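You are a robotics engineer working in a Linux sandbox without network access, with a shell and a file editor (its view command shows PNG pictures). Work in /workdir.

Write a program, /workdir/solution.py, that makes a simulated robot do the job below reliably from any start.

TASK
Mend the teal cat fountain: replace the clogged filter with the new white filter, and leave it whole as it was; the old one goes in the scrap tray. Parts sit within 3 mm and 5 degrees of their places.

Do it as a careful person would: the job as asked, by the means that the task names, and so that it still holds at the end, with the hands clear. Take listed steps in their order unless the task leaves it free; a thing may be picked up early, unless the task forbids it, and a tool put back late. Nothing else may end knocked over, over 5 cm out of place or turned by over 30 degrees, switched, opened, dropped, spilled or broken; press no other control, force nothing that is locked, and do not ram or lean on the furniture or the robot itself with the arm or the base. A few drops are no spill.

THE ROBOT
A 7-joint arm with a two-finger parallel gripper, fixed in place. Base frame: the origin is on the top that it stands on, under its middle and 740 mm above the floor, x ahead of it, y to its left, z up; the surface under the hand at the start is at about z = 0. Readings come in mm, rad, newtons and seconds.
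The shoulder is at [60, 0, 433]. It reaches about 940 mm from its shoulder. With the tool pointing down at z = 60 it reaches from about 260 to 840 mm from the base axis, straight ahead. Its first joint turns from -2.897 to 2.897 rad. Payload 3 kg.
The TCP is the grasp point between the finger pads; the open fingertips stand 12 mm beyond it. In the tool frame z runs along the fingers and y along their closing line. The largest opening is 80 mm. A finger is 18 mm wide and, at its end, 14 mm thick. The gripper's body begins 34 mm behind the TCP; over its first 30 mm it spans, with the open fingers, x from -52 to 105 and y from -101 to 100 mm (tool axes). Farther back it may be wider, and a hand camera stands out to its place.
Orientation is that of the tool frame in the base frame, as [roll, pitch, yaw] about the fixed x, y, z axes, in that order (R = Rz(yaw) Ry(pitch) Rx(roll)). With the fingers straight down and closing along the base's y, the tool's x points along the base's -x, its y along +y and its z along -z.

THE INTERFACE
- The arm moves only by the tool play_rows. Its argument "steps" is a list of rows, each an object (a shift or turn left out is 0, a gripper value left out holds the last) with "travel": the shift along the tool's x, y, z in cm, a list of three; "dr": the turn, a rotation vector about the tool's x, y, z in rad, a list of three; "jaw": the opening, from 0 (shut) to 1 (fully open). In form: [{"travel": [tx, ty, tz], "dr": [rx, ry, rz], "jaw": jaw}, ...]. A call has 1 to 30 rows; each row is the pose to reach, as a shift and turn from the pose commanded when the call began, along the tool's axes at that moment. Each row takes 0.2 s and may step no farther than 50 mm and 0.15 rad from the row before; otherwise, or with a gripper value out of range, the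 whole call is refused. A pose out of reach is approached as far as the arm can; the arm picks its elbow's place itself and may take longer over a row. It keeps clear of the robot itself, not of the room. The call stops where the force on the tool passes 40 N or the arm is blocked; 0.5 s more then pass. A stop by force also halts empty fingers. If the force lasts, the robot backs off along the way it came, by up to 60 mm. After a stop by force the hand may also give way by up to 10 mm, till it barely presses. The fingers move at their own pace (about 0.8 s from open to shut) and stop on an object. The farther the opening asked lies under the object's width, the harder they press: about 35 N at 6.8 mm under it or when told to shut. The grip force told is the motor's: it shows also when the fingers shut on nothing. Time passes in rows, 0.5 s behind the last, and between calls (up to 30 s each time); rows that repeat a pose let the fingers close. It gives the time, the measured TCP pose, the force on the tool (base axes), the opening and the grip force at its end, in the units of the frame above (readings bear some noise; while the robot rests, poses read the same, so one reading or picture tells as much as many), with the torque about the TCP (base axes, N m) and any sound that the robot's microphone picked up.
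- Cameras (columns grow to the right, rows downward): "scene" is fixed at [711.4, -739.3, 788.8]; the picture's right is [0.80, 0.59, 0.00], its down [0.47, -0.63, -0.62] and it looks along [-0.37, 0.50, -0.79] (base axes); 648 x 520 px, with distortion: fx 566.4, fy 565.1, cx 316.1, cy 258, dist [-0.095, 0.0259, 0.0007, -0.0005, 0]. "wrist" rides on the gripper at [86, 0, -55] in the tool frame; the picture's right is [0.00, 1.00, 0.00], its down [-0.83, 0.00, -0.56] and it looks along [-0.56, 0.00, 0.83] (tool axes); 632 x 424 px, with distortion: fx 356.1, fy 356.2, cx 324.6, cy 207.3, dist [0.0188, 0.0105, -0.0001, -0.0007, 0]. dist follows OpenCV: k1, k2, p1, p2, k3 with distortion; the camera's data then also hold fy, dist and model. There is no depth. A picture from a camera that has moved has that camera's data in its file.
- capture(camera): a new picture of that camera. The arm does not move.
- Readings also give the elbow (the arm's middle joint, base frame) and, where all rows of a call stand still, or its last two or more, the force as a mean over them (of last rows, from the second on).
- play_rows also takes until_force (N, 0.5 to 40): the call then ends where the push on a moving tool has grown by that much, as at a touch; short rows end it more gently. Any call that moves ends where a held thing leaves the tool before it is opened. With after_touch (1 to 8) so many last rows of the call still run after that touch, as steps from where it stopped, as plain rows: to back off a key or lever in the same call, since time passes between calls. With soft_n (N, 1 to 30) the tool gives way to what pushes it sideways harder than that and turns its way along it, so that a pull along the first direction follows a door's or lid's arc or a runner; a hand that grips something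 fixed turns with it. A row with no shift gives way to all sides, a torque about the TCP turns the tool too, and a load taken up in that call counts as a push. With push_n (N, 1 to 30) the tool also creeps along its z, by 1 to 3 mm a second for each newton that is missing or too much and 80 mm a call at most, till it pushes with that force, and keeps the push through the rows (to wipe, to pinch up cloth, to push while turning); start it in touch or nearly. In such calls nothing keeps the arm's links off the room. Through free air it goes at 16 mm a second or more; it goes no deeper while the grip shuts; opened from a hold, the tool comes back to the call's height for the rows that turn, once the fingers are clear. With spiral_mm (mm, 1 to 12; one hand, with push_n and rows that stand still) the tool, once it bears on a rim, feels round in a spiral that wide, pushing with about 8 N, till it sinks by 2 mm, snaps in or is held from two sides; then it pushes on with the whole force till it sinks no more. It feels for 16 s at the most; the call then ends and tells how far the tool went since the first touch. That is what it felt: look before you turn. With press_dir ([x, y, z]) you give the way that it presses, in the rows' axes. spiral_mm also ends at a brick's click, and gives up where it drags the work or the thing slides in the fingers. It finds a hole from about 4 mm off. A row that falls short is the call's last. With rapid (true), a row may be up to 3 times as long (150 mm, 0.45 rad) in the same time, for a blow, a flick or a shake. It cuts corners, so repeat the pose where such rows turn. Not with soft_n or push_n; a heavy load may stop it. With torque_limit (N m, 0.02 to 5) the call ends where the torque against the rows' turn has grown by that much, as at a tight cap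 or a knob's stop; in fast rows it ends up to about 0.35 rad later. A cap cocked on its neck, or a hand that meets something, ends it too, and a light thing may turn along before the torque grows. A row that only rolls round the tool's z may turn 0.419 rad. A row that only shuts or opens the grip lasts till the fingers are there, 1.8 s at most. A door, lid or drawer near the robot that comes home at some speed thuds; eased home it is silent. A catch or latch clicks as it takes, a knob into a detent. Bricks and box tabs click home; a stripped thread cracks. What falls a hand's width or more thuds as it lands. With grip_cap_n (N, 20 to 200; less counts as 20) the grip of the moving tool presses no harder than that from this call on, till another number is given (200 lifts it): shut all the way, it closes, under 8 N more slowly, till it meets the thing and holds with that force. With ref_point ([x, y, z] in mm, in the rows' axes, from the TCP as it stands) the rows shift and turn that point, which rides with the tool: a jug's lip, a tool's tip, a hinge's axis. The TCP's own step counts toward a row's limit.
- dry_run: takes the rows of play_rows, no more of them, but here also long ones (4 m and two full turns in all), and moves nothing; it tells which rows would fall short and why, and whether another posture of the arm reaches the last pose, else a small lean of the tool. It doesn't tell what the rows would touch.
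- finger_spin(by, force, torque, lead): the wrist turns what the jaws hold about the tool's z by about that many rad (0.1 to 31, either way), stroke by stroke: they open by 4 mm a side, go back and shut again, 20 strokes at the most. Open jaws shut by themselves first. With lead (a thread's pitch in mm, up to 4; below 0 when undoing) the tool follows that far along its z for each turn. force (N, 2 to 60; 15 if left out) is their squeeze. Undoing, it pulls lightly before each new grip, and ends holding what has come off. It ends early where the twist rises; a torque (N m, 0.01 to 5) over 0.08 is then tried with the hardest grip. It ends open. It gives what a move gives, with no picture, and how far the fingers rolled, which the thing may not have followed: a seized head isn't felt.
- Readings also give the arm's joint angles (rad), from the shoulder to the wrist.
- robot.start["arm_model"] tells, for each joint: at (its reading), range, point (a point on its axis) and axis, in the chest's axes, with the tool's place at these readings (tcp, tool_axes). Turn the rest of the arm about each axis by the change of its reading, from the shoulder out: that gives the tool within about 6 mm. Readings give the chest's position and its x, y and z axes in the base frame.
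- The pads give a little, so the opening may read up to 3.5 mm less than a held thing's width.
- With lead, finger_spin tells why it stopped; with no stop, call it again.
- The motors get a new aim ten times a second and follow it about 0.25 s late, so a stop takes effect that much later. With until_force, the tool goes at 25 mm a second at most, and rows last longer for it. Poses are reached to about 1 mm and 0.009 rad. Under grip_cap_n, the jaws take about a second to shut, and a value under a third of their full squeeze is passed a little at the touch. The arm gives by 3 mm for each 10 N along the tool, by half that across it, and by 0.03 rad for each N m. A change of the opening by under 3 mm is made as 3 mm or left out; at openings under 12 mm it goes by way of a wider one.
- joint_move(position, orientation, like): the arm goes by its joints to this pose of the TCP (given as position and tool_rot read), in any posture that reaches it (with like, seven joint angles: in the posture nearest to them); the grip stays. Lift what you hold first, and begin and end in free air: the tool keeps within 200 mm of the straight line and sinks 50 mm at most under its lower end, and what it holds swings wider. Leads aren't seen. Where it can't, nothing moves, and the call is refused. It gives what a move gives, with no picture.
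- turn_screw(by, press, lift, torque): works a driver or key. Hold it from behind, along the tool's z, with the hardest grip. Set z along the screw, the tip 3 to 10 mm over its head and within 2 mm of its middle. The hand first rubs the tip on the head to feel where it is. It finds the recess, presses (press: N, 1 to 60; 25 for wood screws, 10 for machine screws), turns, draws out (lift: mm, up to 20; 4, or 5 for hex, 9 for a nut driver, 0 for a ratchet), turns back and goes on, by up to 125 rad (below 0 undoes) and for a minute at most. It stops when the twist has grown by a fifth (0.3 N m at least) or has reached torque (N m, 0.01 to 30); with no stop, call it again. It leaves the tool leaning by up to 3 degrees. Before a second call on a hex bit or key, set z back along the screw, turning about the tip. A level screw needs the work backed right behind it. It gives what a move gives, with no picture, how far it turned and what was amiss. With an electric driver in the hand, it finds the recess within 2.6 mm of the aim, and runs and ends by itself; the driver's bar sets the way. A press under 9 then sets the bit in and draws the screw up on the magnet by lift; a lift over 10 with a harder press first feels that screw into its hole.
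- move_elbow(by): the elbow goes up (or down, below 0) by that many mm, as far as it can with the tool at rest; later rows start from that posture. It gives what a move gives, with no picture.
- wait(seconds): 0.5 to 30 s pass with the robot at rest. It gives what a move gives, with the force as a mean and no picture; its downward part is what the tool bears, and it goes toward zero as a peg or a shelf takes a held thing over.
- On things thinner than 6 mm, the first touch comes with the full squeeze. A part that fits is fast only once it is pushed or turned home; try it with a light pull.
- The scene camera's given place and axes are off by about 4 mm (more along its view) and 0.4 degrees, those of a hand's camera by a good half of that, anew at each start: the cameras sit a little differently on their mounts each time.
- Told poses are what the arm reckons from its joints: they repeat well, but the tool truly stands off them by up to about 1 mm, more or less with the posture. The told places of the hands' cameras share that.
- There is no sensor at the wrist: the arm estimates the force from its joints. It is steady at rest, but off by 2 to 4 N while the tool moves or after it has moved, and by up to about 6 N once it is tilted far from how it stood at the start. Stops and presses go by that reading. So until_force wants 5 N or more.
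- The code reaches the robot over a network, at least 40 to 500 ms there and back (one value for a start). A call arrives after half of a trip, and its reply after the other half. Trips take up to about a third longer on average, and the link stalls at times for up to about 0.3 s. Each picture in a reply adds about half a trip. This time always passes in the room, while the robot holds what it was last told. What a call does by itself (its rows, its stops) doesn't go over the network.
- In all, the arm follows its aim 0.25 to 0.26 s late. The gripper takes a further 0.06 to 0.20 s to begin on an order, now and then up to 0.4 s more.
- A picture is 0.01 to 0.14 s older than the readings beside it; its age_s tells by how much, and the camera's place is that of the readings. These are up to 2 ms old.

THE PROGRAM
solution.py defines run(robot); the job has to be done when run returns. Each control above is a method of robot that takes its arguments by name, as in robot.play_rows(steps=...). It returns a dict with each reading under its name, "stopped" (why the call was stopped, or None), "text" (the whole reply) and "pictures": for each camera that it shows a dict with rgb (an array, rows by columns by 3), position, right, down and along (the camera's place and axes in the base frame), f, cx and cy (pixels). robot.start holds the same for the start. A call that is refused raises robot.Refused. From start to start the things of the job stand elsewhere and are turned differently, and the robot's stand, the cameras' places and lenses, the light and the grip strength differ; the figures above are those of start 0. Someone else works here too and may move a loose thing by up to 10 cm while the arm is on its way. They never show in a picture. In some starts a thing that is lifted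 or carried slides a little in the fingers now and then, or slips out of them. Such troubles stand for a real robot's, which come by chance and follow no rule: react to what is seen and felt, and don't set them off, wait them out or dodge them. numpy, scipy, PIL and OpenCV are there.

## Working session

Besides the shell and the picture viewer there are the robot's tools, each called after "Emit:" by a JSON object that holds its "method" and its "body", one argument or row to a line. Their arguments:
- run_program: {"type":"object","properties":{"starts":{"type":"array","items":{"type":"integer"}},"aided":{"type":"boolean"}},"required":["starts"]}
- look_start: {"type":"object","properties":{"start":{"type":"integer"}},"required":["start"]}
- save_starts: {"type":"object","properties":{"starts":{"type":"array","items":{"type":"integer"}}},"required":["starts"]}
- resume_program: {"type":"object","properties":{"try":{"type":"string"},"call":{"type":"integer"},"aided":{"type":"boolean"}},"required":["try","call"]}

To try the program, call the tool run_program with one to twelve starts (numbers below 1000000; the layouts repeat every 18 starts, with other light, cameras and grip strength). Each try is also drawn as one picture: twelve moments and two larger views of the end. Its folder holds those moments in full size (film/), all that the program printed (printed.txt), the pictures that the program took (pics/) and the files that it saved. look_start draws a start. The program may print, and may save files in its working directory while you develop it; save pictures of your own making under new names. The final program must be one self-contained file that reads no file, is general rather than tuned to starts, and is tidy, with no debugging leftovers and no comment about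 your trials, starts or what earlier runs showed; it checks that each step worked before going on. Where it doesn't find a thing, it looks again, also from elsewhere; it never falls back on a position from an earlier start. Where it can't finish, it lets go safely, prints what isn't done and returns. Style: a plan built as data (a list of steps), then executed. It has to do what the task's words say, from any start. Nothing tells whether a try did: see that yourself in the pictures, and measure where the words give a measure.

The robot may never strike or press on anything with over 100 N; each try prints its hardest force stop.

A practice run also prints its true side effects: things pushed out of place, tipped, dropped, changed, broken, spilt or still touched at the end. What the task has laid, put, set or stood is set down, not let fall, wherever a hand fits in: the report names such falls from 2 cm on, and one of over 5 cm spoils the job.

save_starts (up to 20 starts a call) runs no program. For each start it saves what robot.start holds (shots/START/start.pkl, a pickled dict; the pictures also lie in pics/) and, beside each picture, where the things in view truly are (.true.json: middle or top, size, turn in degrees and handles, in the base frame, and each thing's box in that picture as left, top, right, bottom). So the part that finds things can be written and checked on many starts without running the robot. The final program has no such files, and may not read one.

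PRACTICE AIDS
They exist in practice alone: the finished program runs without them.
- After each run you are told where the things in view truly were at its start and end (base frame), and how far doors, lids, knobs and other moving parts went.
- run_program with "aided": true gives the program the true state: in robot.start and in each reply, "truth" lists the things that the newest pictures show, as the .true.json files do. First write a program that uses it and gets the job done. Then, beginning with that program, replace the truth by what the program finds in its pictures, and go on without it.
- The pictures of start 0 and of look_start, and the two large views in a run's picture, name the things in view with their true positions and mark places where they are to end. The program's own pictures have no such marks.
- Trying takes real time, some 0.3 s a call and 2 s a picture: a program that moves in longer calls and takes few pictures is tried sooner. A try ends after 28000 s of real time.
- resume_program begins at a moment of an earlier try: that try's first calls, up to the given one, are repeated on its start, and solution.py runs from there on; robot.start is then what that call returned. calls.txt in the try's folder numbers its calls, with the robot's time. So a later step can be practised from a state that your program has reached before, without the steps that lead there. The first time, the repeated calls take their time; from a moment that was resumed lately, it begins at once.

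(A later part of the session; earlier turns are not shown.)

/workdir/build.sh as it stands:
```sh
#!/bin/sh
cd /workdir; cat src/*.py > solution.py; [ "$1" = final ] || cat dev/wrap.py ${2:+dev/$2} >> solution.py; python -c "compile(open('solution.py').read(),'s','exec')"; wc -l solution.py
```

```bash
cd /workdir && sed -n 300,600p src/e_job.py; cat dev/wrap.py dev/x5.py dev/common.py
```

```text
            self.let_go(width + SPARE)
            self.bench.fountain.append(body)
            raise Trouble(f"the {name} does not come off")

    def draw_off(self):
        """Lifts the held part a little and tells whether it came free; if not, the hand goes back."""
        base, load = self.arm.aim, self.arm.load
        self.move([shifted(base, UP * z) for z in (2, 4, 6, 8, 8, 8)])
        if self.arm.load - load < 7:
            return True
        self.move([shifted(base, UP * z) for z in (6, 4, 2, 1, 0, 0)])
        return False

    def take(self, name):
        """Ends holding the part upright; one that has fallen over or turned in the fingers is stood up first."""
        for _ in range(6):
            if not self.held:
                self.pick(name)
            if self.held.tilt > np.pi - ASKEW:
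                return
            self.stand()
        raise Trouble(f"the {name} could not be stood up")

    def held_lean(self):
        """The lean of the tool at which the held part is most nearly upright; none if it is held by its ends."""
        return np.arctan2(-self.held.axis[0], -self.held.axis[2]) * (abs(self.held.axis[1]) < 0.7)

    def standing(self, point, yaw, lean):
        """The tool's pose that rests the held part on the point, that far from upright."""
        axes = pointing(yaw, self.held_lean() + lean)
        part = self.held.moved(turn=axes)
        return Pose(point - at_height(part.foot, part.bottom), axes)

    def hover(self, point, height, leans):
        """Brings the held part to that height over the point, and looks at it and at what is below."""
        _, yaw, lean = self.best_pose(self.held.name, partial(self.standing, point), self.hold_width + 14, leans)
        if yaw is None:
            raise Trouble(f"the hand cannot get the {self.held.name} there")
        self.travel(shifted(self.standing(point, yaw, lean), UP * (height - point[2])))
        view = self.glance()
        self.measure_held(view)
        return view, partial(self.standing, yaw=yaw, lean=lean)

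    def lower(self, goal):
        """Lowers the held part till it bears on something, and tells how far above the goal that is."""
        for force in (6, 9):
            start = Pose(at_height(goal.position, self.arm.aim.position[2] - 1), goal.axes)
            self.arm.feel(start, shifted(goal, -3 * UP), 2.5, force=force)
            self.check_grip()
            short = self.arm.pose.position[2] - goal.position[2]
            if short < 2:
                break
        return short

    def push_home(self, goal):
        """Lowers the held part to the goal, working it in where it needs that, and tells whether it went home."""
        def short():
            return self.arm.pose.position[2] - goal.position[2]

        def home():
            return "snap" in self.arm.heard if self.held.name in SNAPS else short() < 2

        self.arm.heard = ""
        self.lower(goal)
        for force in (17, 23, 30) if self.held.name in SNAPS else (10, 10):
            if not home():
                push = self.arm.work_in if short() > 3 else self.arm.press
                push(force)
                self.check_grip()
        return home()

    def let_go(self, opening=None):
        """Opens the fingers and draws the hand back."""
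        if self.held:
            self.turned[self.held.name] += heading(self.arm.pose.axes)
        self.held = None
        self.arm.grip(opening or self.arm.width + 14)
        self.move(line(self.arm.aim, backed(self.arm.aim, HOVER)))

    def free_spot(self):
        """A place on the bare table, near the fountain, where the held part can be set down most nearly upright."""
        room, points = self.bench.room()[::4, ::4].ravel(), self.bench.plan.points[::4, ::4].reshape(-1, 3)
        reach = np.linalg.norm((points - self.arm.shoulder)[:, :2], axis=1)
        costs = (0.3 * np.maximum(self.held.radius + 50 + self.held.height - room, 0) ** 2
                 + 0.2 * np.maximum(np.abs(reach - 540) - 150, 0) ** 2
                 + np.linalg.norm(points - self.bench.fountain[0].foot, axis=1))
        costs[room < self.held.radius + 22] = np.inf
        for lean in LEANS[LEANS > abs(self.held_lean()) - 1.35]:
            best, least = None, np.inf
            for i in np.argsort(costs)[:100]:
                if costs[i] < least:
                    place = partial(self.standing, points[i])
                    cost = costs[i] + self.best_pose(self.held.name, place, self.hold_width + SPARE, [lean])[0]
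                    best, least = (points[i], cost) if cost < least else (best, least)
            if best is not None:
                return best, lean
        raise Trouble(f"there is no room for the {self.held.name}")

    def stand(self):
        """Sets the held part down on the bare table and sees how it stands."""
        name, (spot, lean) = self.held.name, self.free_spot()
        _, pose_for = self.hover(spot, OVER, [lean])
        if self.lower(pose_for(spot)) > 5:
            self.bench.block(spot, 60)
            self.rise(HOVER)
            raise Trouble(f"something is in the way of the {name}")
        part = self.carried()
        self.bench.put(Body(name, at_height(part.foot, 0)))
        self.let_go()
        if part.tilt > 0.3:
            self.bench.lose(part)
            self.hunt(name, partial(self.spot_fallen, name), part.middle)
        else:
            self.find_part(name, self.glance())

    def insert(self, name):
        """Lines the part up over its seat, pushes it home and lets go."""
        for _ in range(5):
            self.take(name)
            view, pose_for = self.hover(self.bench.seat(name).foot, self.bench.top + OVER, [0])
            if self.find_fountain(view) and self.held.tilt > np.pi - ASKEW:
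                break
        else:
            raise Trouble(f"the {name} could not be lined up")
        seat = self.bench.seat(name)
        if not self.push_home(pose_for(seat.foot)) and self.draw_off():
            self.rise(self.bench.top + OVER - self.carried().foot[2])
            raise Trouble(f"the {name} did not go home")
        self.bench.fountain.append(Body(name, at_height(self.carried().foot, seat.foot[2])))
        self.let_go()

    def tray_spot(self):
        """The tray's middle, or a little nearer where that is hard to reach."""
        middle = at_height(self.bench.tray, TRAY_FLOOR)
        distance, direction = self.arm.polar(middle)
        return middle - np.clip(distance - 750, 0, 14) * spin(UP * direction)[:, 0]

    # -------- steps

    def survey(self):
        """Finds the leaflet, the bare table and the fountain from afar."""
        self.bench.leaflet = find_leaflet(self.first_views)
        for view in self.first_views:
            self.bench.take_in(view)
        middle = at_height(self.arm.aim.position, 0)
        self.rise(max(320 - self.arm.aim.position[2], 0))
        self.straighten()
        self.bench.fountain = [Body(name, middle + UP * KINDS[name].seat) for name in WHOLE]
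        if not any(self.spot_fountain(view, middle, 750) for view in self.first_views):
            self.hunt("fountain", self.spot_fountain, middle)

    def calibrate(self):
        """Finds how the hand camera sits on its mount, from three sides of the fountain."""
        basin = self.bench.fountain[0].foot
        self.yaw, views = self.arm.polar(basin)[1], []
        side = 1.2 if wrap(heading(self.arm.aim.axes) - self.yaw) > 0 else -1.2
        for turn in (side, 0, -side):
            self.travel(self.overlook(basin, 185, turn))
            views.append(self.glance())
        self.spot_fountain(views[1], basin, 130)
        score, mount, fountain = max((calibrate(views, self.bench.fountain, depth) for depth in range(-8, 9, 4)),
                                     key=lambda result: result[0])
        if score < CLEAR:
            self.hunt("fountain", self.spot_fountain, basin)
            raise Trouble("the fountain was not where it had been seen")
        self.mount, self.bench.fountain = mount, fountain

    def find_supplies(self):
        """Finds the tray and the white filter."""
        views, near = [self.glance("scene"), *self.first_views], self.bench.fountain[0].foot
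        for what, spot in (("tray", self.spot_tray), ("white filter", partial(self.spot_standing, "white filter"))):
            if not any(spot(view, near, 750) for view in views):
                self.hunt(what, spot, near)

    def set_aside(self, name):
        """Stands the part on the bare table."""
        self.take(name)
        self.stand()

    def scrap(self, name):
        """Stands the part in the scrap tray."""
        self.take(name)
        for _ in range(4):
            before = self.tray_spot()
            view, pose_for = self.hover(before, 60, LEANS[:7])
            if not self.spot_tray(view, before, 130):
                self.hunt("tray", self.spot_tray, before)
            elif np.linalg.norm(self.tray_spot() - before) < 25:
                break
        else:
            raise Trouble("the tray does not stay put")
        if self.lower(pose_for(self.tray_spot())) > 5:
            self.rise(HOVER)
            raise Trouble("something is in the way in the tray")
        part = Body(name, at_height(self.carried().foot, TRAY_FLOOR))
        self.bench.put(part)
        self.let_go()
        self.find_part(name, self.glance())
        if not self.bench.in_tray(self.bench.body(name).middle):
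            raise Trouble(f"the {name} is not in the tray")

    def fit(self, name):
        """Sets the part on its seat in the fountain and sees that it sits right."""
        if not self.bench.mounted(name):
            self.insert(name)
        view = self.glance()
        self.find_fountain(view)
        seat, part = self.bench.seat(name), self.measure(self.bench.body(name), view)
        if part is None or np.linalg.norm(part.middle - seat.middle) > 3 or part.tilt > 0.08:
            self.bench.lose(seat)
            raise Trouble(f"the {name} does not sit right")
        self.bench.fountain[-1] = Body(name, at_height(part.middle, seat.foot[2]))

    def withdraw(self):
        """Takes the hand clear and sees that the fountain is whole."""
        self.travel(self.overlook(self.bench.fountain[0].foot, 230), FULL_OPEN)
        self.find_fountain(self.glance())

    def give_up(self):
        """Sets down what the hand holds, if need be right where it is, and takes the hand clear."""
        with suppress(Trouble):
            if self.held:
                self.stand()
        with suppress(Trouble):
            if self.held:
                self.lower(shifted(self.arm.aim, -UP * self.carried().bottom))
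                self.let_go()
        with suppress(Trouble):
            self.rise(max(230 - self.arm.aim.position[2], 0))


Step = namedtuple("Step", "words action parts")
PLAN = [
    Step("find the fountain", Job.survey, ()),
    Step("calibrate the hand camera", Job.calibrate, ()),
    Step("find the tray and the white filter", Job.find_supplies, ()),
    Step("take off the spout", Job.set_aside, ("spout",)),
    Step("take off the dish", Job.set_aside, ("dish",)),
    Step("take off the riser pipe", Job.set_aside, ("riser pipe",)),
    Step("take off the pump cover", Job.set_aside, ("pump cover",)),
    Step("put the clogged filter in the scrap tray", Job.scrap, ("clogged filter",)),
    Step("fit the white filter", Job.fit, ("white filter",)),
    Step("fit the pump cover", Job.fit, ("pump cover",)),
    Step("fit the riser pipe", Job.fit, ("riser pipe",)),
    Step("fit the dish", Job.fit, ("dish",)),
    Step("fit the spout", Job.fit, ("spout",)),
    Step("take the hand clear", Job.withdraw, ()),
]
ATTEMPTS = 5


def attempt(job, step):
    """Carries out a step, beginning anew after each trouble, and tells whether it got done."""
    for _ in range(ATTEMPTS):
        try:
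            step.action(job, *step.parts)
            return True
        except Trouble as trouble:
            print(f"While trying to {step.words}: {trouble}.")
    return False


def run(robot):
    job = Job(robot)
    for number, step in enumerate(PLAN):
        if not attempt(job, step):
            job.give_up()
            print("Not done: " + "; ".join(left.words for left in PLAN[number:]) + ".")
            return
    print("The fountain is whole with the white filter in it; the clogged one is in the scrap tray.")


# ======== development wrapper (not part of the final program)
import pickle as _pk, time as _tm, traceback as _tb
import builtins as _bi
_tf = open('trace.txt', 'w')
def print(*a, **k):
    _bi.print(*a, file=_tf, flush=True)
    if not str(a[0]).startswith(' '): _bi.print(*[str(x)[-420:] for x in a])
np.set_printoptions(precision=1, suppress=True, linewidth=200)
def _slim(o):
    o = dict(o)
    if 'pictures' in o: o['pictures'] = {c: {k: v for k, v in p.items() if k != 'rgb'} for c, p in o['pictures'].items()}
    return o
class _Rec:
    def __init__(s, robot):
        s.r, s.start, s.Refused, s.log, s.n = robot, robot.start, robot.Refused, [('start', {}, _slim(robot.start))], 0
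    def __getattr__(s, name):
        def call(**kw):
            out = getattr(s.r, name)(**kw); s.n += 1
            s.log.append((name, kw, _slim(out)))
            if name == 'capture': print('  #%d pic %s' % (s.n, kw['camera']))
            elif 'position' in out:
                print('  #%d t%.0f %s n%d %s p %s rot %s q %s F %s w %s %s' % (s.n, out['time'], '' if name == 'play_rows' else name, len(kw.get('steps', [])), {k: v for k, v in kw.items() if k not in ('steps', 'position', 'orientation', 'like')} or '', out['position'], np.round(out['tool_rot'], 2).tolist(), np.array(out['joint angles']), np.array(out['ft_force']), out['width'], (out['stopped'] or '')[:200].replace("the force on the tool changed by as much as was asked; the commanded pose now lies on the row's line, as far along as the tool got", 'touch')), {k: v for k, v in out.items() if k not in s.start and k not in ('truth',) and 'mean' not in k and 'joints allow' not in k and 'stopped in' not in k} or '')
            return out
        return call
def _trace(cls, name, show):
    f = getattr(cls, name) if cls else globals()[name]
    def g(*a, **k):
        t = _tm.process_time(); out = f(*a, **k)
        print('   ', name, show(a, out), '%.1fs' % (_tm.process_time() - t)); return out
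    setattr(cls, name, g) if cls else globals().__setitem__(name, g)
_b = lambda b: '%s %s tilt %.1f head %.0f' % (b.name, b.foot, np.degrees(b.tilt), np.degrees(bearing(b.axis)))
_trace(None, 'search', lambda a, o: 'n%d r%d ' % (len(a[1]), a[3]) + (_b(o[0].bodies[0]) + ' col %.2f ' % colouring(a[0], o[0].bodies[0], a[2]) if o else a[1][0][0].name) + str([round(f.score, 2) for f in o[:3]]))
_trace(None, 'calibrate', lambda a, o: '%.2f %s %s' % (o[0], o[1][:3], np.degrees(o[1][3:]) * 10))
_trace(None, 'find_tray', lambda a, o: o)
_trace(None, 'find_leaflet', lambda a, o: o)
_trace(Job, 'measure_held', lambda a, o: 'HELD %s %s lean %.1f agree %.2f' % (a[0].held.name, a[0].held.foot, np.degrees(a[0].held_lean()), agreement(a[1], [a[0].carried()])))
_trace(Job, 'free_spot', lambda a, o: o)
_trace(Job, 'lower', lambda a, o: 'short %.1f' % o)
_trace(Job, 'plan_grip', lambda a, o: '%s %s' % (_b(a[1]), {k: round(float(v), 2) for k, v in o[0].keywords.items()}))
_attempt = attempt
def attempt(job, step):
    print(' STEP', step.words); return _attempt(job, step)
_run = run
def run(robot):
    rec = _Rec(robot)
    try: _run(rec)
    except Exception: print(_tb.format_exc())
    finally:
        _pk.dump(rec.log, open('log.pkl', 'wb'))

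# ---- artificial drops
import sys as _sys
_drops, _now = {}, [None, None]
_attempt2 = attempt
def attempt(job, step):
    _now[:] = job, step.words
    return _attempt2(job, step)
_move = Job.move
def _dropping(self, poses, opening=None):
    words = _now[1]
    if self.held and words in _drops and _sys._getframe(1).f_code.co_name == 'travel':
        share = _drops.pop(words)
        k = max(1, int(share * len(poses)))
        _move(self, poses[:k])
        print('DROP', self.held.name, self.carried().foot, 'fountain', self.bench.fountain[0].foot)
        self.arm.grip(min(80, self.arm.width + 12)); self.arm.follow([self.arm.aim] * 3); self.arm.grip(0)
        self.arm.reading = dict(self.arm.reading, stopped='the held thing left the tool')
        self.check_grip()
    return _move(self, poses, opening)
Job.move = _dropping
_run2 = run
def run(robot):
    rng = np.random.default_rng(int(np.asarray(robot.start['pictures']['scene']['rgb']).sum()))
    steps = [s.words for s in PLAN if s.parts]
    for i in rng.choice(len(steps), 2, replace=False):
        _drops[steps[i]] = round(float(rng.uniform(0.1, 1.0)), 2)
    print(' DROPS', _drops)
    _run2(robot)
import sys, glob, pickle, json, time, os
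src=''.join(open(f).read() for f in sorted(glob.glob('/workdir/src/*.py')))
exec(compile(src,'sol','exec'))
np.set_printoptions(precision=2,suppress=True,linewidth=200)
def things(s):
    o={}
    for k in (s%18,s%18+18):
        for c in ('scene','wrist'):
            for t in json.load(open(f'/workdir/shots/{k}/pics/000_{c}.true.json'))['things']: o[t['name']]=t
    return o
def draw(v,bodies,scale=1,crop=None,text=''):
    im=cv2.resize(v.rgb[:,:,::-1],None,fx=scale,fy=scale,interpolation=cv2.INTER_CUBIC if scale>=1 else cv2.INTER_AREA)
    for b in bodies:
        p,n=b.edges(v,[o for o in bodies if o is not b]); uv=v.project(p)
        for u in (uv[v.shows(uv)]+.5)*scale-.5: cv2.circle(im,(int(round(u[0]*16)),int(round(u[1]*16))),int(max(8,16*scale/3)),(0,0,255),-1,cv2.LINE_AA,4)
    if crop: im=im[int(crop[1]*scale):int(crop[3]*scale),int(crop[0]*scale):int(crop[2]*scale)].copy()
    cv2.putText(im,text,(4,14),0,0.45,(0,255,255),1)
    return im
def tile(ims,cols,out='/workdir/pics/a.png'):
    h=max(i.shape[0] for i in ims); w=max(i.shape[1] for i in ims); rows=(len(ims)+cols-1)//cols
    W=np.zeros((rows*h,cols*w,3),np.uint8)
    for k,i in enumerate(ims): W[k//cols*h:k//cols*h+i.shape[0],k%cols*w:k%cols*w+i.shape[1]]=i
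    cv2.imwrite(out,W)

def pic(run, n):
    f=glob.glob(f'/workdir/runs/{run}/pics/{n:03d}_*.png')[0]
    d=json.load(open(f[:-4]+'.json')); d['rgb']=cv2.imread(f)[:,:,::-1]; return d
def tool_pose(d):
    cam=np.array([d['right'],d['down'],d['along']]).T
    C=np.array([[0,1,0],[-0.8270,0,-0.5622],[-0.5622,0,0.8270]]).T
    R=Rotation.from_matrix(cam@C.T).as_matrix()
    return Pose(np.array(d['position'])-R@[86,0,-55],R)
def wview(run,n,width=80,mount=np.zeros(6)):
    d=pic(run,n); v=View(d,mount); v.pose=tool_pose(d)
    for box in finger_boxes(width): v.cover(corners(box,v.pose))
    return v

import re
def runlog(run):
    """[(call number, View with .pose/.width/.truth, trace lines that follow)] of a run's wrist pictures, and its mount"""
    log=pickle.load(open(f'/workdir/runs/{run}/log.pkl','rb'))
    T=open(f'/workdir/runs/{run}/trace.txt').read().split('\n')
    cal=[re.match(r'\s+calibrate (\S+) \[([^\]]*)\] \[([^\]]*)\]',l) for l in T]; cal=max((c for c in cal if c),key=lambda c:float(c.group(1)))
    mount=np.r_[[float(x) for x in cal.group(2).split()],np.radians([float(x)/10 for x in cal.group(3).split()])]
    files=sorted(f for f in glob.glob(f'/workdir/runs/{run}/pics/*.png'))[2:]
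    caps=[i for i,c in enumerate(log) if c[0]=='capture']
    out=[]
    for i,f in zip(caps,files):
        k=next(n for n,l in enumerate(T) if l.startswith('  #%d pic'%i)); lines=[]
        for l in T[k+1:]:
            if l.startswith('  #'): break
            lines.append(l)
        r=next(c[2] for c in log[i::-1] if 'position' in c[2])
        out.append(dict(n=i,file=f,lines=lines,reading=r,truth=log[i][2].get('truth'),cam=log[i][1]['camera'],mount=mount))
    return out
def view_of(e):
    d=json.load(open(e['file'][:-4]+'.json')); d['rgb']=cv2.imread(e['file'])[:,:,::-1]
    v=View(d,e['mount']*(e['cam']=='wrist')); r=e['reading']
    v.pose=Pose(np.array(r['position']),Rotation.from_euler('xyz',r['tool_rot']).as_matrix())
    for box in finger_boxes(r['width']): v.cover(corners(box,v.pose))
    return v
def nums(s): return np.array([float(x) for x in re.search(r'\[([^\]]*)\]',s).group(1).split()])
```

```bash
cd /workdir && cp -r src /tmp/src_v3 && ./build.sh dev x5.py && cat dev/sumr.py
```

```text
1511 solution.py
import sys,glob,re,pickle,numpy as np
for r in sorted(glob.glob(f'/workdir/runs/{sys.argv[1]}_*'),key=lambda r:int(r.split('start')[1])):
    L=open(r+'/trace.txt').read().split('\n'); out=[]; mq=0
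    for l in L:
        if l.startswith(' STEP'): out.append('|'+l.split()[-1][:2] if 'put the' not in l else '|scr')
        elif l.startswith('  #') and ' pic ' not in l:
            h=re.search(r"'heard': '([^']*)'",l); n=re.search(r' n(\d+) ',l).group(1)
            q=[float(x) for x in re.search(r' q \[([^\]]*)\]',l).group(1).split()]; mq=max(mq,abs(q[2]),abs(q[4]))
            if 'push_n' in l:
                w=re.search(r"first touch': \[([^\]]*)\]",l); out.append('SP%s(%s)'%(re.search(r"push_n': (\d+)",l).group(1),w.group(1).replace(' ','') if w else ''))
            if h and not(h.group(1)=='pop' and n=='6'): out.append(h.group(1)+('@n'+n if 'pop' in h.group(1) else ''))
            if 'leant' in l: out.append('LEANT')
            if 'out of reach' in l: out.append('OOR')
        elif 'lower short' in l:
            v=float(l.split()[2])
            if v>1.9: out.append('s%.0f'%v)
        elif 'HELD' in l:
            m=re.search(r'\[([^\]]*)\] lean (\S+) agree (\S+)',l); f=[float(x) for x in m.group(1).split()]
            if abs(float(m.group(2)))>2 or float(m.group(3))<0.42 or abs(f[0])>2.5 or min(abs(f[2]-g) for g in (14,16,28,29,30,42))>2.5: out.append('H%s/%s/%s'%(f,m.group(2),m.group(3)))
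        elif l and not l.startswith(' ') and not l.startswith('The fountain is'): out.append('!!'+l.split(':')[-1][-40:])
    print(r.split('_')[-1],'q%.1f'%mq,' '.join(out[2:]))
```

Emit:
{"method": "run_program", "body": {
  "starts": [19,20,21,25,26,28,32,22,23,24,27,29],
  "aided": true
}}

```text
start 19: the program ran to its end; ended at 427 s after 190 calls; force stops 0; side effects: none; picture: runs/031_start19/film.png
truly, at the start (base frame, mm): cat fountain basin middle [319.0, 564.0, 32.0], turned 38.0 degrees; white filter middle [563.0, 569.0, 16.0], turned 119.0 degrees; drinking dish middle [319.0, 564.0, 85.0], turned 38.0 degrees; pump cover middle [319.0, 564.0, 27.0], turned 38.0 degrees; fountain spout middle [319.0, 564.0, 109.0], turned 38.0 degrees; scrap top [434.0, 712.0, 4.0], turned 40.0 degrees; leaflet middle [76.0, 626.0, 133.0], turned 45.0 degrees
truly, at the end (base frame, mm): cat fountain basin middle [318.0, 564.0, 32.0], turned 38.0 degrees; drinking dish middle [318.0, 564.0, 85.0], turned 37.0 degrees; pump cover middle [318.0, 564.0, 27.0], turned 38.0 degrees; fountain spout middle [318.0, 564.0, 109.0], turned 32.0 degrees; clogged filter middle [427.0, 701.0, 20.0], turned -156.0 degrees; scrap top [434.0, 712.0, 4.0], turned 40.0 degrees; leaflet middle [76.0, 626.0, 133.0], turned 45.0 degrees; scrap tray middle [434.0, 712.0, 11.0], turned 40.0 degrees
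DROP spout [270.3 461.9 133.8] fountain [318.4 564.5   0. ]
While trying to take off the spout: the spout slipped out of the fingers.
DROP pump cover [192.9 476.9  87.6] fountain [318.2 564.4   0. ]
While trying to fit the pump cover: the pump cover slipped out of the fingers.
The fountain is whole with the white filter in it; the clogged one is in the scrap tray.

start 20: the program ran to its end; ended at 351 s after 176 calls; force stops 0; side effects: none; picture: runs/031_start20/film.png
truly, at the start (base frame, mm): cat fountain basin middle [274.0, 327.0, 32.0], turned 65.0 degrees; white filter middle [426.0, 481.0, 16.0], turned -31.0 degrees; drinking dish middle [275.0, 327.0, 85.0], turned 65.0 degrees; pump cover middle [274.0, 327.0, 27.0], turned 65.0 degrees; fountain spout middle [274.0, 327.0, 109.0], turned 65.0 degrees; scrap top [331.0, 603.0, 4.0], turned 111.0 degrees; leaflet middle [130.0, 705.0, 133.0], turned 50.0 degrees; scrap tray middle [331.0, 603.0, 11.0], turned 111.0 degrees
truly, at the end (base frame, mm): cat fountain basin middle [274.0, 327.0, 32.0], turned 65.0 degrees; drinking dish middle [274.0, 327.0, 85.0], turned 65.0 degrees; pump cover middle [274.0, 327.0, 27.0], turned 65.0 degrees; fountain spout middle [274.0, 327.0, 109.0], turned 64.0 degrees; clogged filter middle [330.0, 601.0, 20.0], turned 65.0 degrees; scrap top [331.0, 603.0, 4.0], turned 111.0 degrees; scrap tray middle [331.0, 603.0, 11.0], turned 111.0 degrees; leaflet middle [130.0, 705.0, 133.0], turned 50.0 degrees
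DROP dish [403.3 353.5 131.9] fountain [275.  327.5   0. ]
While trying to take off the dish: the dish slipped out of the fingers.
DROP spout [247.8 343.3 134.2] fountain [273.8 327.2   0. ]
While trying to fit the spout: the spout slipped out of the fingers.
The fountain is whole with the white filter in it; the clogged one is in the scrap tray.

start 21: the program ran to its end; ended at 503 s after 174 calls; force stops 0; side effects: none; picture: runs/031_start21/film.png
truly, at the start (base frame, mm): cat fountain basin middle [143.0, 520.0, 32.0], turned -81.0 degrees; white filter middle [163.0, 297.0, 16.0], turned 177.0 degrees; drinking dish middle [143.0, 520.0, 85.0], turned -81.0 degrees; pump cover middle [143.0, 520.0, 27.0], turned -81.0 degrees; fountain spout middle [143.0, 520.0, 109.0], turned -81.0 degrees; scrap top [361.0, 256.0, 4.0], turned -60.0 degrees; scrap tray middle [361.0, 256.0, 11.0], turned -60.0 degrees; leaflet middle [490.0, 572.0, 133.0], turned -101.0 degrees
truly, at the end (base frame, mm): cat fountain basin middle [143.0, 520.0, 32.0], turned -81.0 degrees; drinking dish middle [143.0, 520.0, 85.0], turned -81.0 degrees; pump cover middle [143.0, 520.0, 27.0], turned -81.0 degrees; riser pipe middle [143.0, 520.0, 78.0], turned -82.0 degrees; fountain spout middle [88.0, 508.0, 23.0], turned -69.0 degrees; clogged filter middle [361.0, 255.0, 20.0], turned -111.0 degrees; scrap top [361.0, 256.0, 4.0], turned -60.0 degrees; leaflet middle [490.0, 572.0, 133.0], turned -101.0 degrees; scrap tray middle [361.0, 256.0, 11.0], turned -60.0 degrees
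DROP riser pipe [143.1 520.   95.3] fountain [143.4 520.2   0. ]
While trying to take off the riser pipe: the riser pipe slipped out of the fingers.
DROP spout [ 84.1 495.5 133.7] fountain [142.9 519.7   0. ]
While trying to fit the spout: the spout slipped out of the fingers.
While trying to fit the spout: the hand cannot get at the spout.
While trying to fit the spout: the hand cannot get at the spout.
While trying to fit the spout: the hand cannot get at the spout.
While trying to fit the spout: the hand cannot get at the spout.
Not done: fit the spout; take the hand clear.

start 25: the program ran to its end; ended at 334 s after 142 calls; force stops 0; side effects: none; picture: runs/031_start25/film.png
truly, at the start (base frame, mm): cat fountain basin middle [204.0, 650.0, 32.0], turned -132.0 degrees; white filter middle [258.0, 168.0, 16.0], turned -96.0 degrees; drinking dish middle [204.0, 650.0, 85.0], turned -132.0 degrees; pump cover middle [204.0, 650.0, 27.0], turned -132.0 degrees; fountain spout middle [204.0, 650.0, 109.0], turned -132.0 degrees; scrap top [234.0, 422.0, 4.0], turned -162.0 degrees
truly, at the end (base frame, mm): cat fountain basin middle [204.0, 650.0, 32.0], turned -132.0 degrees; white filter middle [371.0, 248.0, 16.0], turned -97.0 degrees; drinking dish middle [-23.0, 684.0, 10.0], turned -132.0 degrees; pump cover middle [1.0, 372.0, 20.0], turned -117.0 degrees; riser pipe middle [-71.0, 492.0, 31.0], turned -132.0 degrees; fountain spout middle [74.0, 493.0, 12.0], turned -133.0 degrees; clogged filter middle [235.0, 420.0, 20.0], turned -132.0 degrees; scrap top [234.0, 422.0, 4.0], turned -162.0 degrees; scrap tray middle [234.0, 422.0, 11.0], turned -162.0 degrees; paperweight middle [480.0, 20.0, 31.0], turned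 -78.0 degrees; leaflet middle [481.0, 567.0, 133.0], turned -92.0 degrees
DROP pump cover [186.8 636.4  94.6] fountain [203.1 649.7   0. ]
While trying to take off the pump cover: the pump cover slipped out of the fingers.
While trying to fit the white filter: the arm did not get there (out of reach).
While trying to fit the white filter: the arm did not get there (out of reach).
While trying to fit the white filter: the arm did not get there (out of reach).
While trying to fit the white filter: the arm did not get there (out of reach).
While trying to fit the white filter: the arm did not get there (out of reach).
Not done: fit the white filter; fit the pump cover; fit the riser pipe; fit the dish; fit the spout; take the hand clear.

start 26: the program ran to its end; ended at 386 s after 177 calls; force stops 0; side effects: none; picture: runs/031_start26/film.png
truly, at the start (base frame, mm): cat fountain basin middle [435.0, 39.0, 32.0], turned 36.0 degrees; white filter middle [747.0, 24.0, 16.0], turned 153.0 degrees; drinking dish middle [435.0, 39.0, 85.0], turned 36.0 degrees; pump cover middle [435.0, 39.0, 27.0], turned 36.0 degrees; fountain spout middle [435.0, 39.0, 109.0], turned 36.0 degrees; scrap top [861.0, 110.0, 4.0], turned -4.0 degrees; leaflet middle [510.0, 307.0, 133.0], turned -3.0 degrees
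truly, at the end (base frame, mm): cat fountain basin middle [435.0, 39.0, 32.0], turned 36.0 degrees; drinking dish middle [435.0, 38.0, 85.0], turned 36.0 degrees; pump cover middle [435.0, 39.0, 27.0], turned 36.0 degrees; fountain spout middle [435.0, 39.0, 109.0], turned 36.0 degrees; clogged filter middle [841.0, 116.0, 20.0], turned -9.0 degrees; scrap top [861.0, 110.0, 4.0], turned -4.0 degrees; leaflet middle [510.0, 307.0, 133.0], turned -3.0 degrees
DROP spout [436.1  38.9 134. ] fountain [435.2  38.8   0. ]
While trying to take off the spout: the spout slipped out of the fingers.
DROP white filter [723.8  26.6  87.6] fountain [435.3  39.2   0. ]
While trying to fit the white filter: the white filter slipped out of the fingers.
The fountain is whole with the white filter in it; the clogged one is in the scrap tray.

start 28: the program ran to its end; ended at 486 s after 189 calls; force stops 0; side effects: none; picture: runs/031_start28/film.png
truly, at the start (base frame, mm): cat fountain basin middle [266.0, 347.0, 32.0], turned -4.0 degrees; white filter middle [355.0, 635.0, 16.0], turned -43.0 degrees; drinking dish middle [266.0, 347.0, 85.0], turned -4.0 degrees; pump cover middle [266.0, 347.0, 27.0], turned -4.0 degrees; fountain spout middle [266.0, 347.0, 109.0], turned -4.0 degrees; scrap top [197.0, 765.0, 4.0], turned 26.0 degrees
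truly, at the end (base frame, mm): cat fountain basin middle [266.0, 347.0, 32.0], turned -4.0 degrees; drinking dish middle [266.0, 347.0, 85.0], turned -2.0 degrees; pump cover middle [266.0, 347.0, 27.0], turned -4.0 degrees; fountain spout middle [266.0, 347.0, 109.0], turned -3.0 degrees; clogged filter middle [201.0, 744.0, 20.0], turned -15.0 degrees; scrap top [197.0, 765.0, 4.0], turned 26.0 degrees; leaflet middle [-72.0, 536.0, 133.0], turned 42.0 degrees
DROP clogged filter [271.6 431.5  93.5] fountain [265.3 347.    0. ]
While trying to put the clogged filter in the scrap tray: the clogged filter slipped out of the fingers.
DROP white filter [354.4 633.4  66.3] fountain [265.3 347.    0. ]
While trying to fit the white filter: the white filter slipped out of the fingers.
The fountain is whole with the white filter in it; the clogged one is in the scrap tray.

start 32: the program ran to its end; ended at 420 s after 176 calls; force stops 0; side effects: none; picture: runs/031_start32/film.png
truly, at the start (base frame, mm): cat fountain basin middle [279.0, 434.0, 32.0], turned 77.0 degrees; white filter middle [509.0, 537.0, 16.0], turned 29.0 degrees; drinking dish middle [279.0, 434.0, 85.0], turned 77.0 degrees; pump cover middle [279.0, 434.0, 27.0], turned 77.0 degrees; fountain spout middle [279.0, 434.0, 109.0], turned 77.0 degrees; scrap top [445.0, 678.0, 4.0], turned 78.0 degrees; leaflet middle [57.0, 660.0, 133.0], turned 49.0 degrees
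truly, at the end (base frame, mm): cat fountain basin middle [279.0, 434.0, 32.0], turned 77.0 degrees; drinking dish middle [279.0, 434.0, 85.0], turned 76.0 degrees; pump cover middle [279.0, 434.0, 27.0], turned 63.0 degrees; fountain spout middle [279.0, 434.0, 109.0], turned 76.0 degrees; clogged filter middle [437.0, 666.0, 20.0], turned 46.0 degrees; scrap top [445.0, 678.0, 4.0], turned 78.0 degrees; leaflet middle [57.0, 660.0, 133.0], turned 49.0 degrees; scrap tray middle [445.0, 678.0, 11.0], turned 78.0 degrees
DROP pump cover [ 93.  385.3  87.5] fountain [278.7 434.5   0. ]
While trying to fit the pump cover: the pump cover slipped out of the fingers.
DROP riser pipe [487.4 448.   87.8] fountain [278.6 434.8   0. ]
While trying to fit the riser pipe: the riser pipe slipped out of the fingers.
The fountain is whole with the white filter in it; the clogged one is in the scrap tray.

start 22: the program ran to its end; ended at 363 s after 177 calls; force stops 0; side effects: none; picture: runs/031_start22/film.png
truly, at the start (base frame, mm): cat fountain basin middle [237.0, 351.0, 32.0], turned 45.0 degrees; white filter middle [355.0, 477.0, 16.0], turned 14.0 degrees; drinking dish middle [237.0, 351.0, 85.0], turned 45.0 degrees; pump cover middle [237.0, 351.0, 27.0], turned 45.0 degrees; fountain spout middle [237.0, 351.0, 109.0], turned 45.0 degrees; scrap top [483.0, 594.0, 4.0], turned 26.0 degrees; leaflet middle [61.0, 505.0, 133.0], turned 48.0 degrees
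truly, at the end (base frame, mm): cat fountain basin middle [237.0, 351.0, 32.0], turned 45.0 degrees; drinking dish middle [237.0, 351.0, 85.0], turned 40.0 degrees; pump cover middle [237.0, 351.0, 27.0], turned 44.0 degrees; fountain spout middle [237.0, 351.0, 109.0], turned 45.0 degrees; clogged filter middle [484.0, 593.0, 20.0], turned 59.0 degrees; scrap top [483.0, 594.0, 4.0], turned 26.0 degrees; leaflet middle [61.0, 505.0, 133.0], turned 48.0 degrees; scrap tray middle [483.0, 594.0, 11.0], turned 26.0 degrees
DROP pump cover [236.6 350.8  74.3] fountain [237.2 351.3   0. ]
While trying to take off the pump cover: the pump cover slipped out of the fingers.
DROP clogged filter [481.  593.2  74.6] fountain [237.3 351.2   0. ]
While trying to put the clogged filter in the scrap tray: the clogged filter slipped out of the fingers.
The fountain is whole with the white filter in it; the clogged one is in the scrap tray.

start 23: the program ran to its end; ended at 414 s after 175 calls; force stops 0; side effects: none; picture: runs/031_start23/film.png
truly, at the start (base frame, mm): cat fountain basin middle [423.0, 129.0, 32.0], turned -3.0 degrees; white filter middle [631.0, 78.0, 16.0], turned -102.0 degrees; drinking dish middle [423.0, 129.0, 85.0], turned -3.0 degrees; pump cover middle [423.0, 129.0, 27.0], turned -3.0 degrees; fountain spout middle [423.0, 129.0, 109.0], turned -3.0 degrees; scrap top [776.0, 119.0, 4.0], turned 26.0 degrees; leaflet middle [426.0, 373.0, 133.0], turned 2.0 degrees
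truly, at the end (base frame, mm): cat fountain basin middle [423.0, 128.0, 32.0], turned -3.0 degrees; drinking dish middle [422.0, 129.0, 85.0], turned -4.0 degrees; pump cover middle [423.0, 128.0, 27.0], turned -3.0 degrees; fountain spout middle [423.0, 128.0, 109.0], turned -4.0 degrees; clogged filter middle [776.0, 119.0, 20.0], turned 56.0 degrees; scrap top [776.0, 119.0, 4.0], turned 26.0 degrees; leaflet middle [426.0, 373.0, 133.0], turned 2.0 degrees; scrap tray middle [776.0, 119.0, 11.0], turned 26.0 degrees
DROP dish [672.6 -84.1  41.4] fountain [423.5 128.7   0. ]
While trying to take off the dish: the dish slipped out of the fingers.
DROP clogged filter [787.3 110.1  90.6] fountain [423.3 128.5   0. ]
While trying to put the clogged filter in the scrap tray: the clogged filter slipped out of the fingers.
The fountain is whole with the white filter in it; the clogged one is in the scrap tray.

start 24: the program ran to its end; ended at 516 s after 201 calls; force stops 0; side effects: none; picture: runs/031_start24/film.png
truly, at the start (base frame, mm): cat fountain basin middle [285.0, 325.0, 32.0], turned 42.0 degrees; white filter middle [545.0, 631.0, 16.0], turned -123.0 degrees; drinking dish middle [285.0, 325.0, 85.0], turned 42.0 degrees; pump cover middle [285.0, 325.0, 27.0], turned 42.0 degrees; fountain spout middle [285.0, 325.0, 109.0], turned 42.0 degrees; scrap top [408.0, 720.0, 4.0], turned 62.0 degrees; leaflet middle [80.0, 559.0, 133.0], turned 29.0 degrees
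truly, at the end (base frame, mm): cat fountain basin middle [289.0, 324.0, 32.0], turned 43.0 degrees; drinking dish middle [289.0, 323.0, 85.0], turned 42.0 degrees; pump cover middle [289.0, 324.0, 27.0], turned 132.0 degrees; fountain spout middle [289.0, 324.0, 109.0], turned 43.0 degrees; clogged filter middle [406.0, 701.0, 20.0], turned 88.0 degrees; scrap top [408.0, 720.0, 4.0], turned 62.0 degrees; leaflet middle [80.0, 559.0, 133.0], turned 29.0 degrees
DROP pump cover [410.2 291.8  94.7] fountain [285.1 325.4   0. ]
While trying to take off the pump cover: the pump cover slipped out of the fingers.
While trying to take off the pump cover: the fingers missed the pump cover.
While trying to take off the pump cover: the pump cover slipped out of the fingers.
DROP spout [504.1 372.4 133.3] fountain [289.3 323.7   0. ]
While trying to fit the spout: the spout slipped out of the fingers.
The fountain is whole with the white filter in it; the clogged one is in the scrap tray.

start 27: the program ran to its end; ended at 437 s after 186 calls; force stops 0; side effects: none; picture: runs/031_start27/film.png
truly, at the start (base frame, mm): cat fountain basin middle [352.0, -1.0, 32.0], turned 31.0 degrees; white filter middle [558.0, 173.0, 16.0], turned 23.0 degrees; drinking dish middle [352.0, -1.0, 85.0], turned 31.0 degrees; pump cover middle [352.0, -1.0, 27.0], turned 31.0 degrees; fountain spout middle [352.0, -1.0, 109.0], turned 31.0 degrees; scrap top [575.0, 24.0, 4.0], turned 120.0 degrees; scrap tray middle [575.0, 24.0, 11.0], turned 120.0 degrees
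truly, at the end (base frame, mm): cat fountain basin middle [351.0, -1.0, 32.0], turned 31.0 degrees; drinking dish middle [350.0, -1.0, 85.0], turned 30.0 degrees; pump cover middle [351.0, -1.0, 27.0], turned 31.0 degrees; riser pipe middle [351.0, -1.0, 78.0], turned 31.0 degrees; fountain spout middle [351.0, -1.0, 109.0], turned 31.0 degrees; clogged filter middle [576.0, 24.0, 20.0], turned 31.0 degrees; scrap top [575.0, 24.0, 4.0], turned 120.0 degrees; scrap tray middle [575.0, 24.0, 11.0], turned 120.0 degrees; leaflet middle [509.0, 335.0, 133.0], turned 1.0 degrees
DROP dish [ 671.2 -156.    78.7] fountain [352.2  -1.8   0. ]
While trying to take off the dish: the dish slipped out of the fingers.
DROP white filter [554.3 167.   87.5] fountain [352.2  -1.4   0. ]
While trying to fit the white filter: the white filter slipped out of the fingers.
While trying to take the hand clear: the arm did not get there (out of reach).
While trying to take the hand clear: the arm did not get there (out of reach).
While trying to take the hand clear: the arm did not get there (out of reach).
The fountain is whole with the white filter in it; the clogged one is in the scrap tray.

start 29: the program ran to its end; ended at 401 s after 177 calls; force stops 0; side effects: none; picture: runs/031_start29/film.png
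truly, at the start (base frame, mm): cat fountain basin middle [296.0, 450.0, 32.0], turned 75.0 degrees; white filter middle [444.0, 622.0, 16.0], turned -108.0 degrees; drinking dish middle [296.0, 450.0, 85.0], turned 75.0 degrees; pump cover middle [296.0, 450.0, 27.0], turned 75.0 degrees; fountain spout middle [296.0, 450.0, 109.0], turned 75.0 degrees; scrap top [265.0, 788.0, 4.0], turned 69.0 degrees; leaflet middle [-6.0, 596.0, 133.0], turned 49.0 degrees; scrap tray middle [265.0, 788.0, 11.0], turned 69.0 degrees
truly, at the end (base frame, mm): cat fountain basin middle [295.0, 449.0, 32.0], turned 75.0 degrees; drinking dish middle [296.0, 449.0, 85.0], turned 75.0 degrees; pump cover middle [295.0, 449.0, 27.0], turned 75.0 degrees; fountain spout middle [295.0, 449.0, 109.0], turned 75.0 degrees; clogged filter middle [253.0, 765.0, 20.0], turned 75.0 degrees; scrap top [265.0, 788.0, 4.0], turned 69.0 degrees; leaflet middle [-6.0, 596.0, 133.0], turned 49.0 degrees; scrap tray middle [265.0, 788.0, 11.0], turned 69.0 degrees
DROP dish [ 96.2 371.7  25.2] fountain [295.2 449.3   0. ]
While trying to take off the dish: the dish slipped out of the fingers.
DROP riser pipe [360.3 252.1  95.5] fountain [295.1 449.4   0. ]
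While trying to take off the riser pipe: the riser pipe slipped out of the fingers.
The fountain is whole with the white filter in it; the clogged one is in the scrap tray.
```

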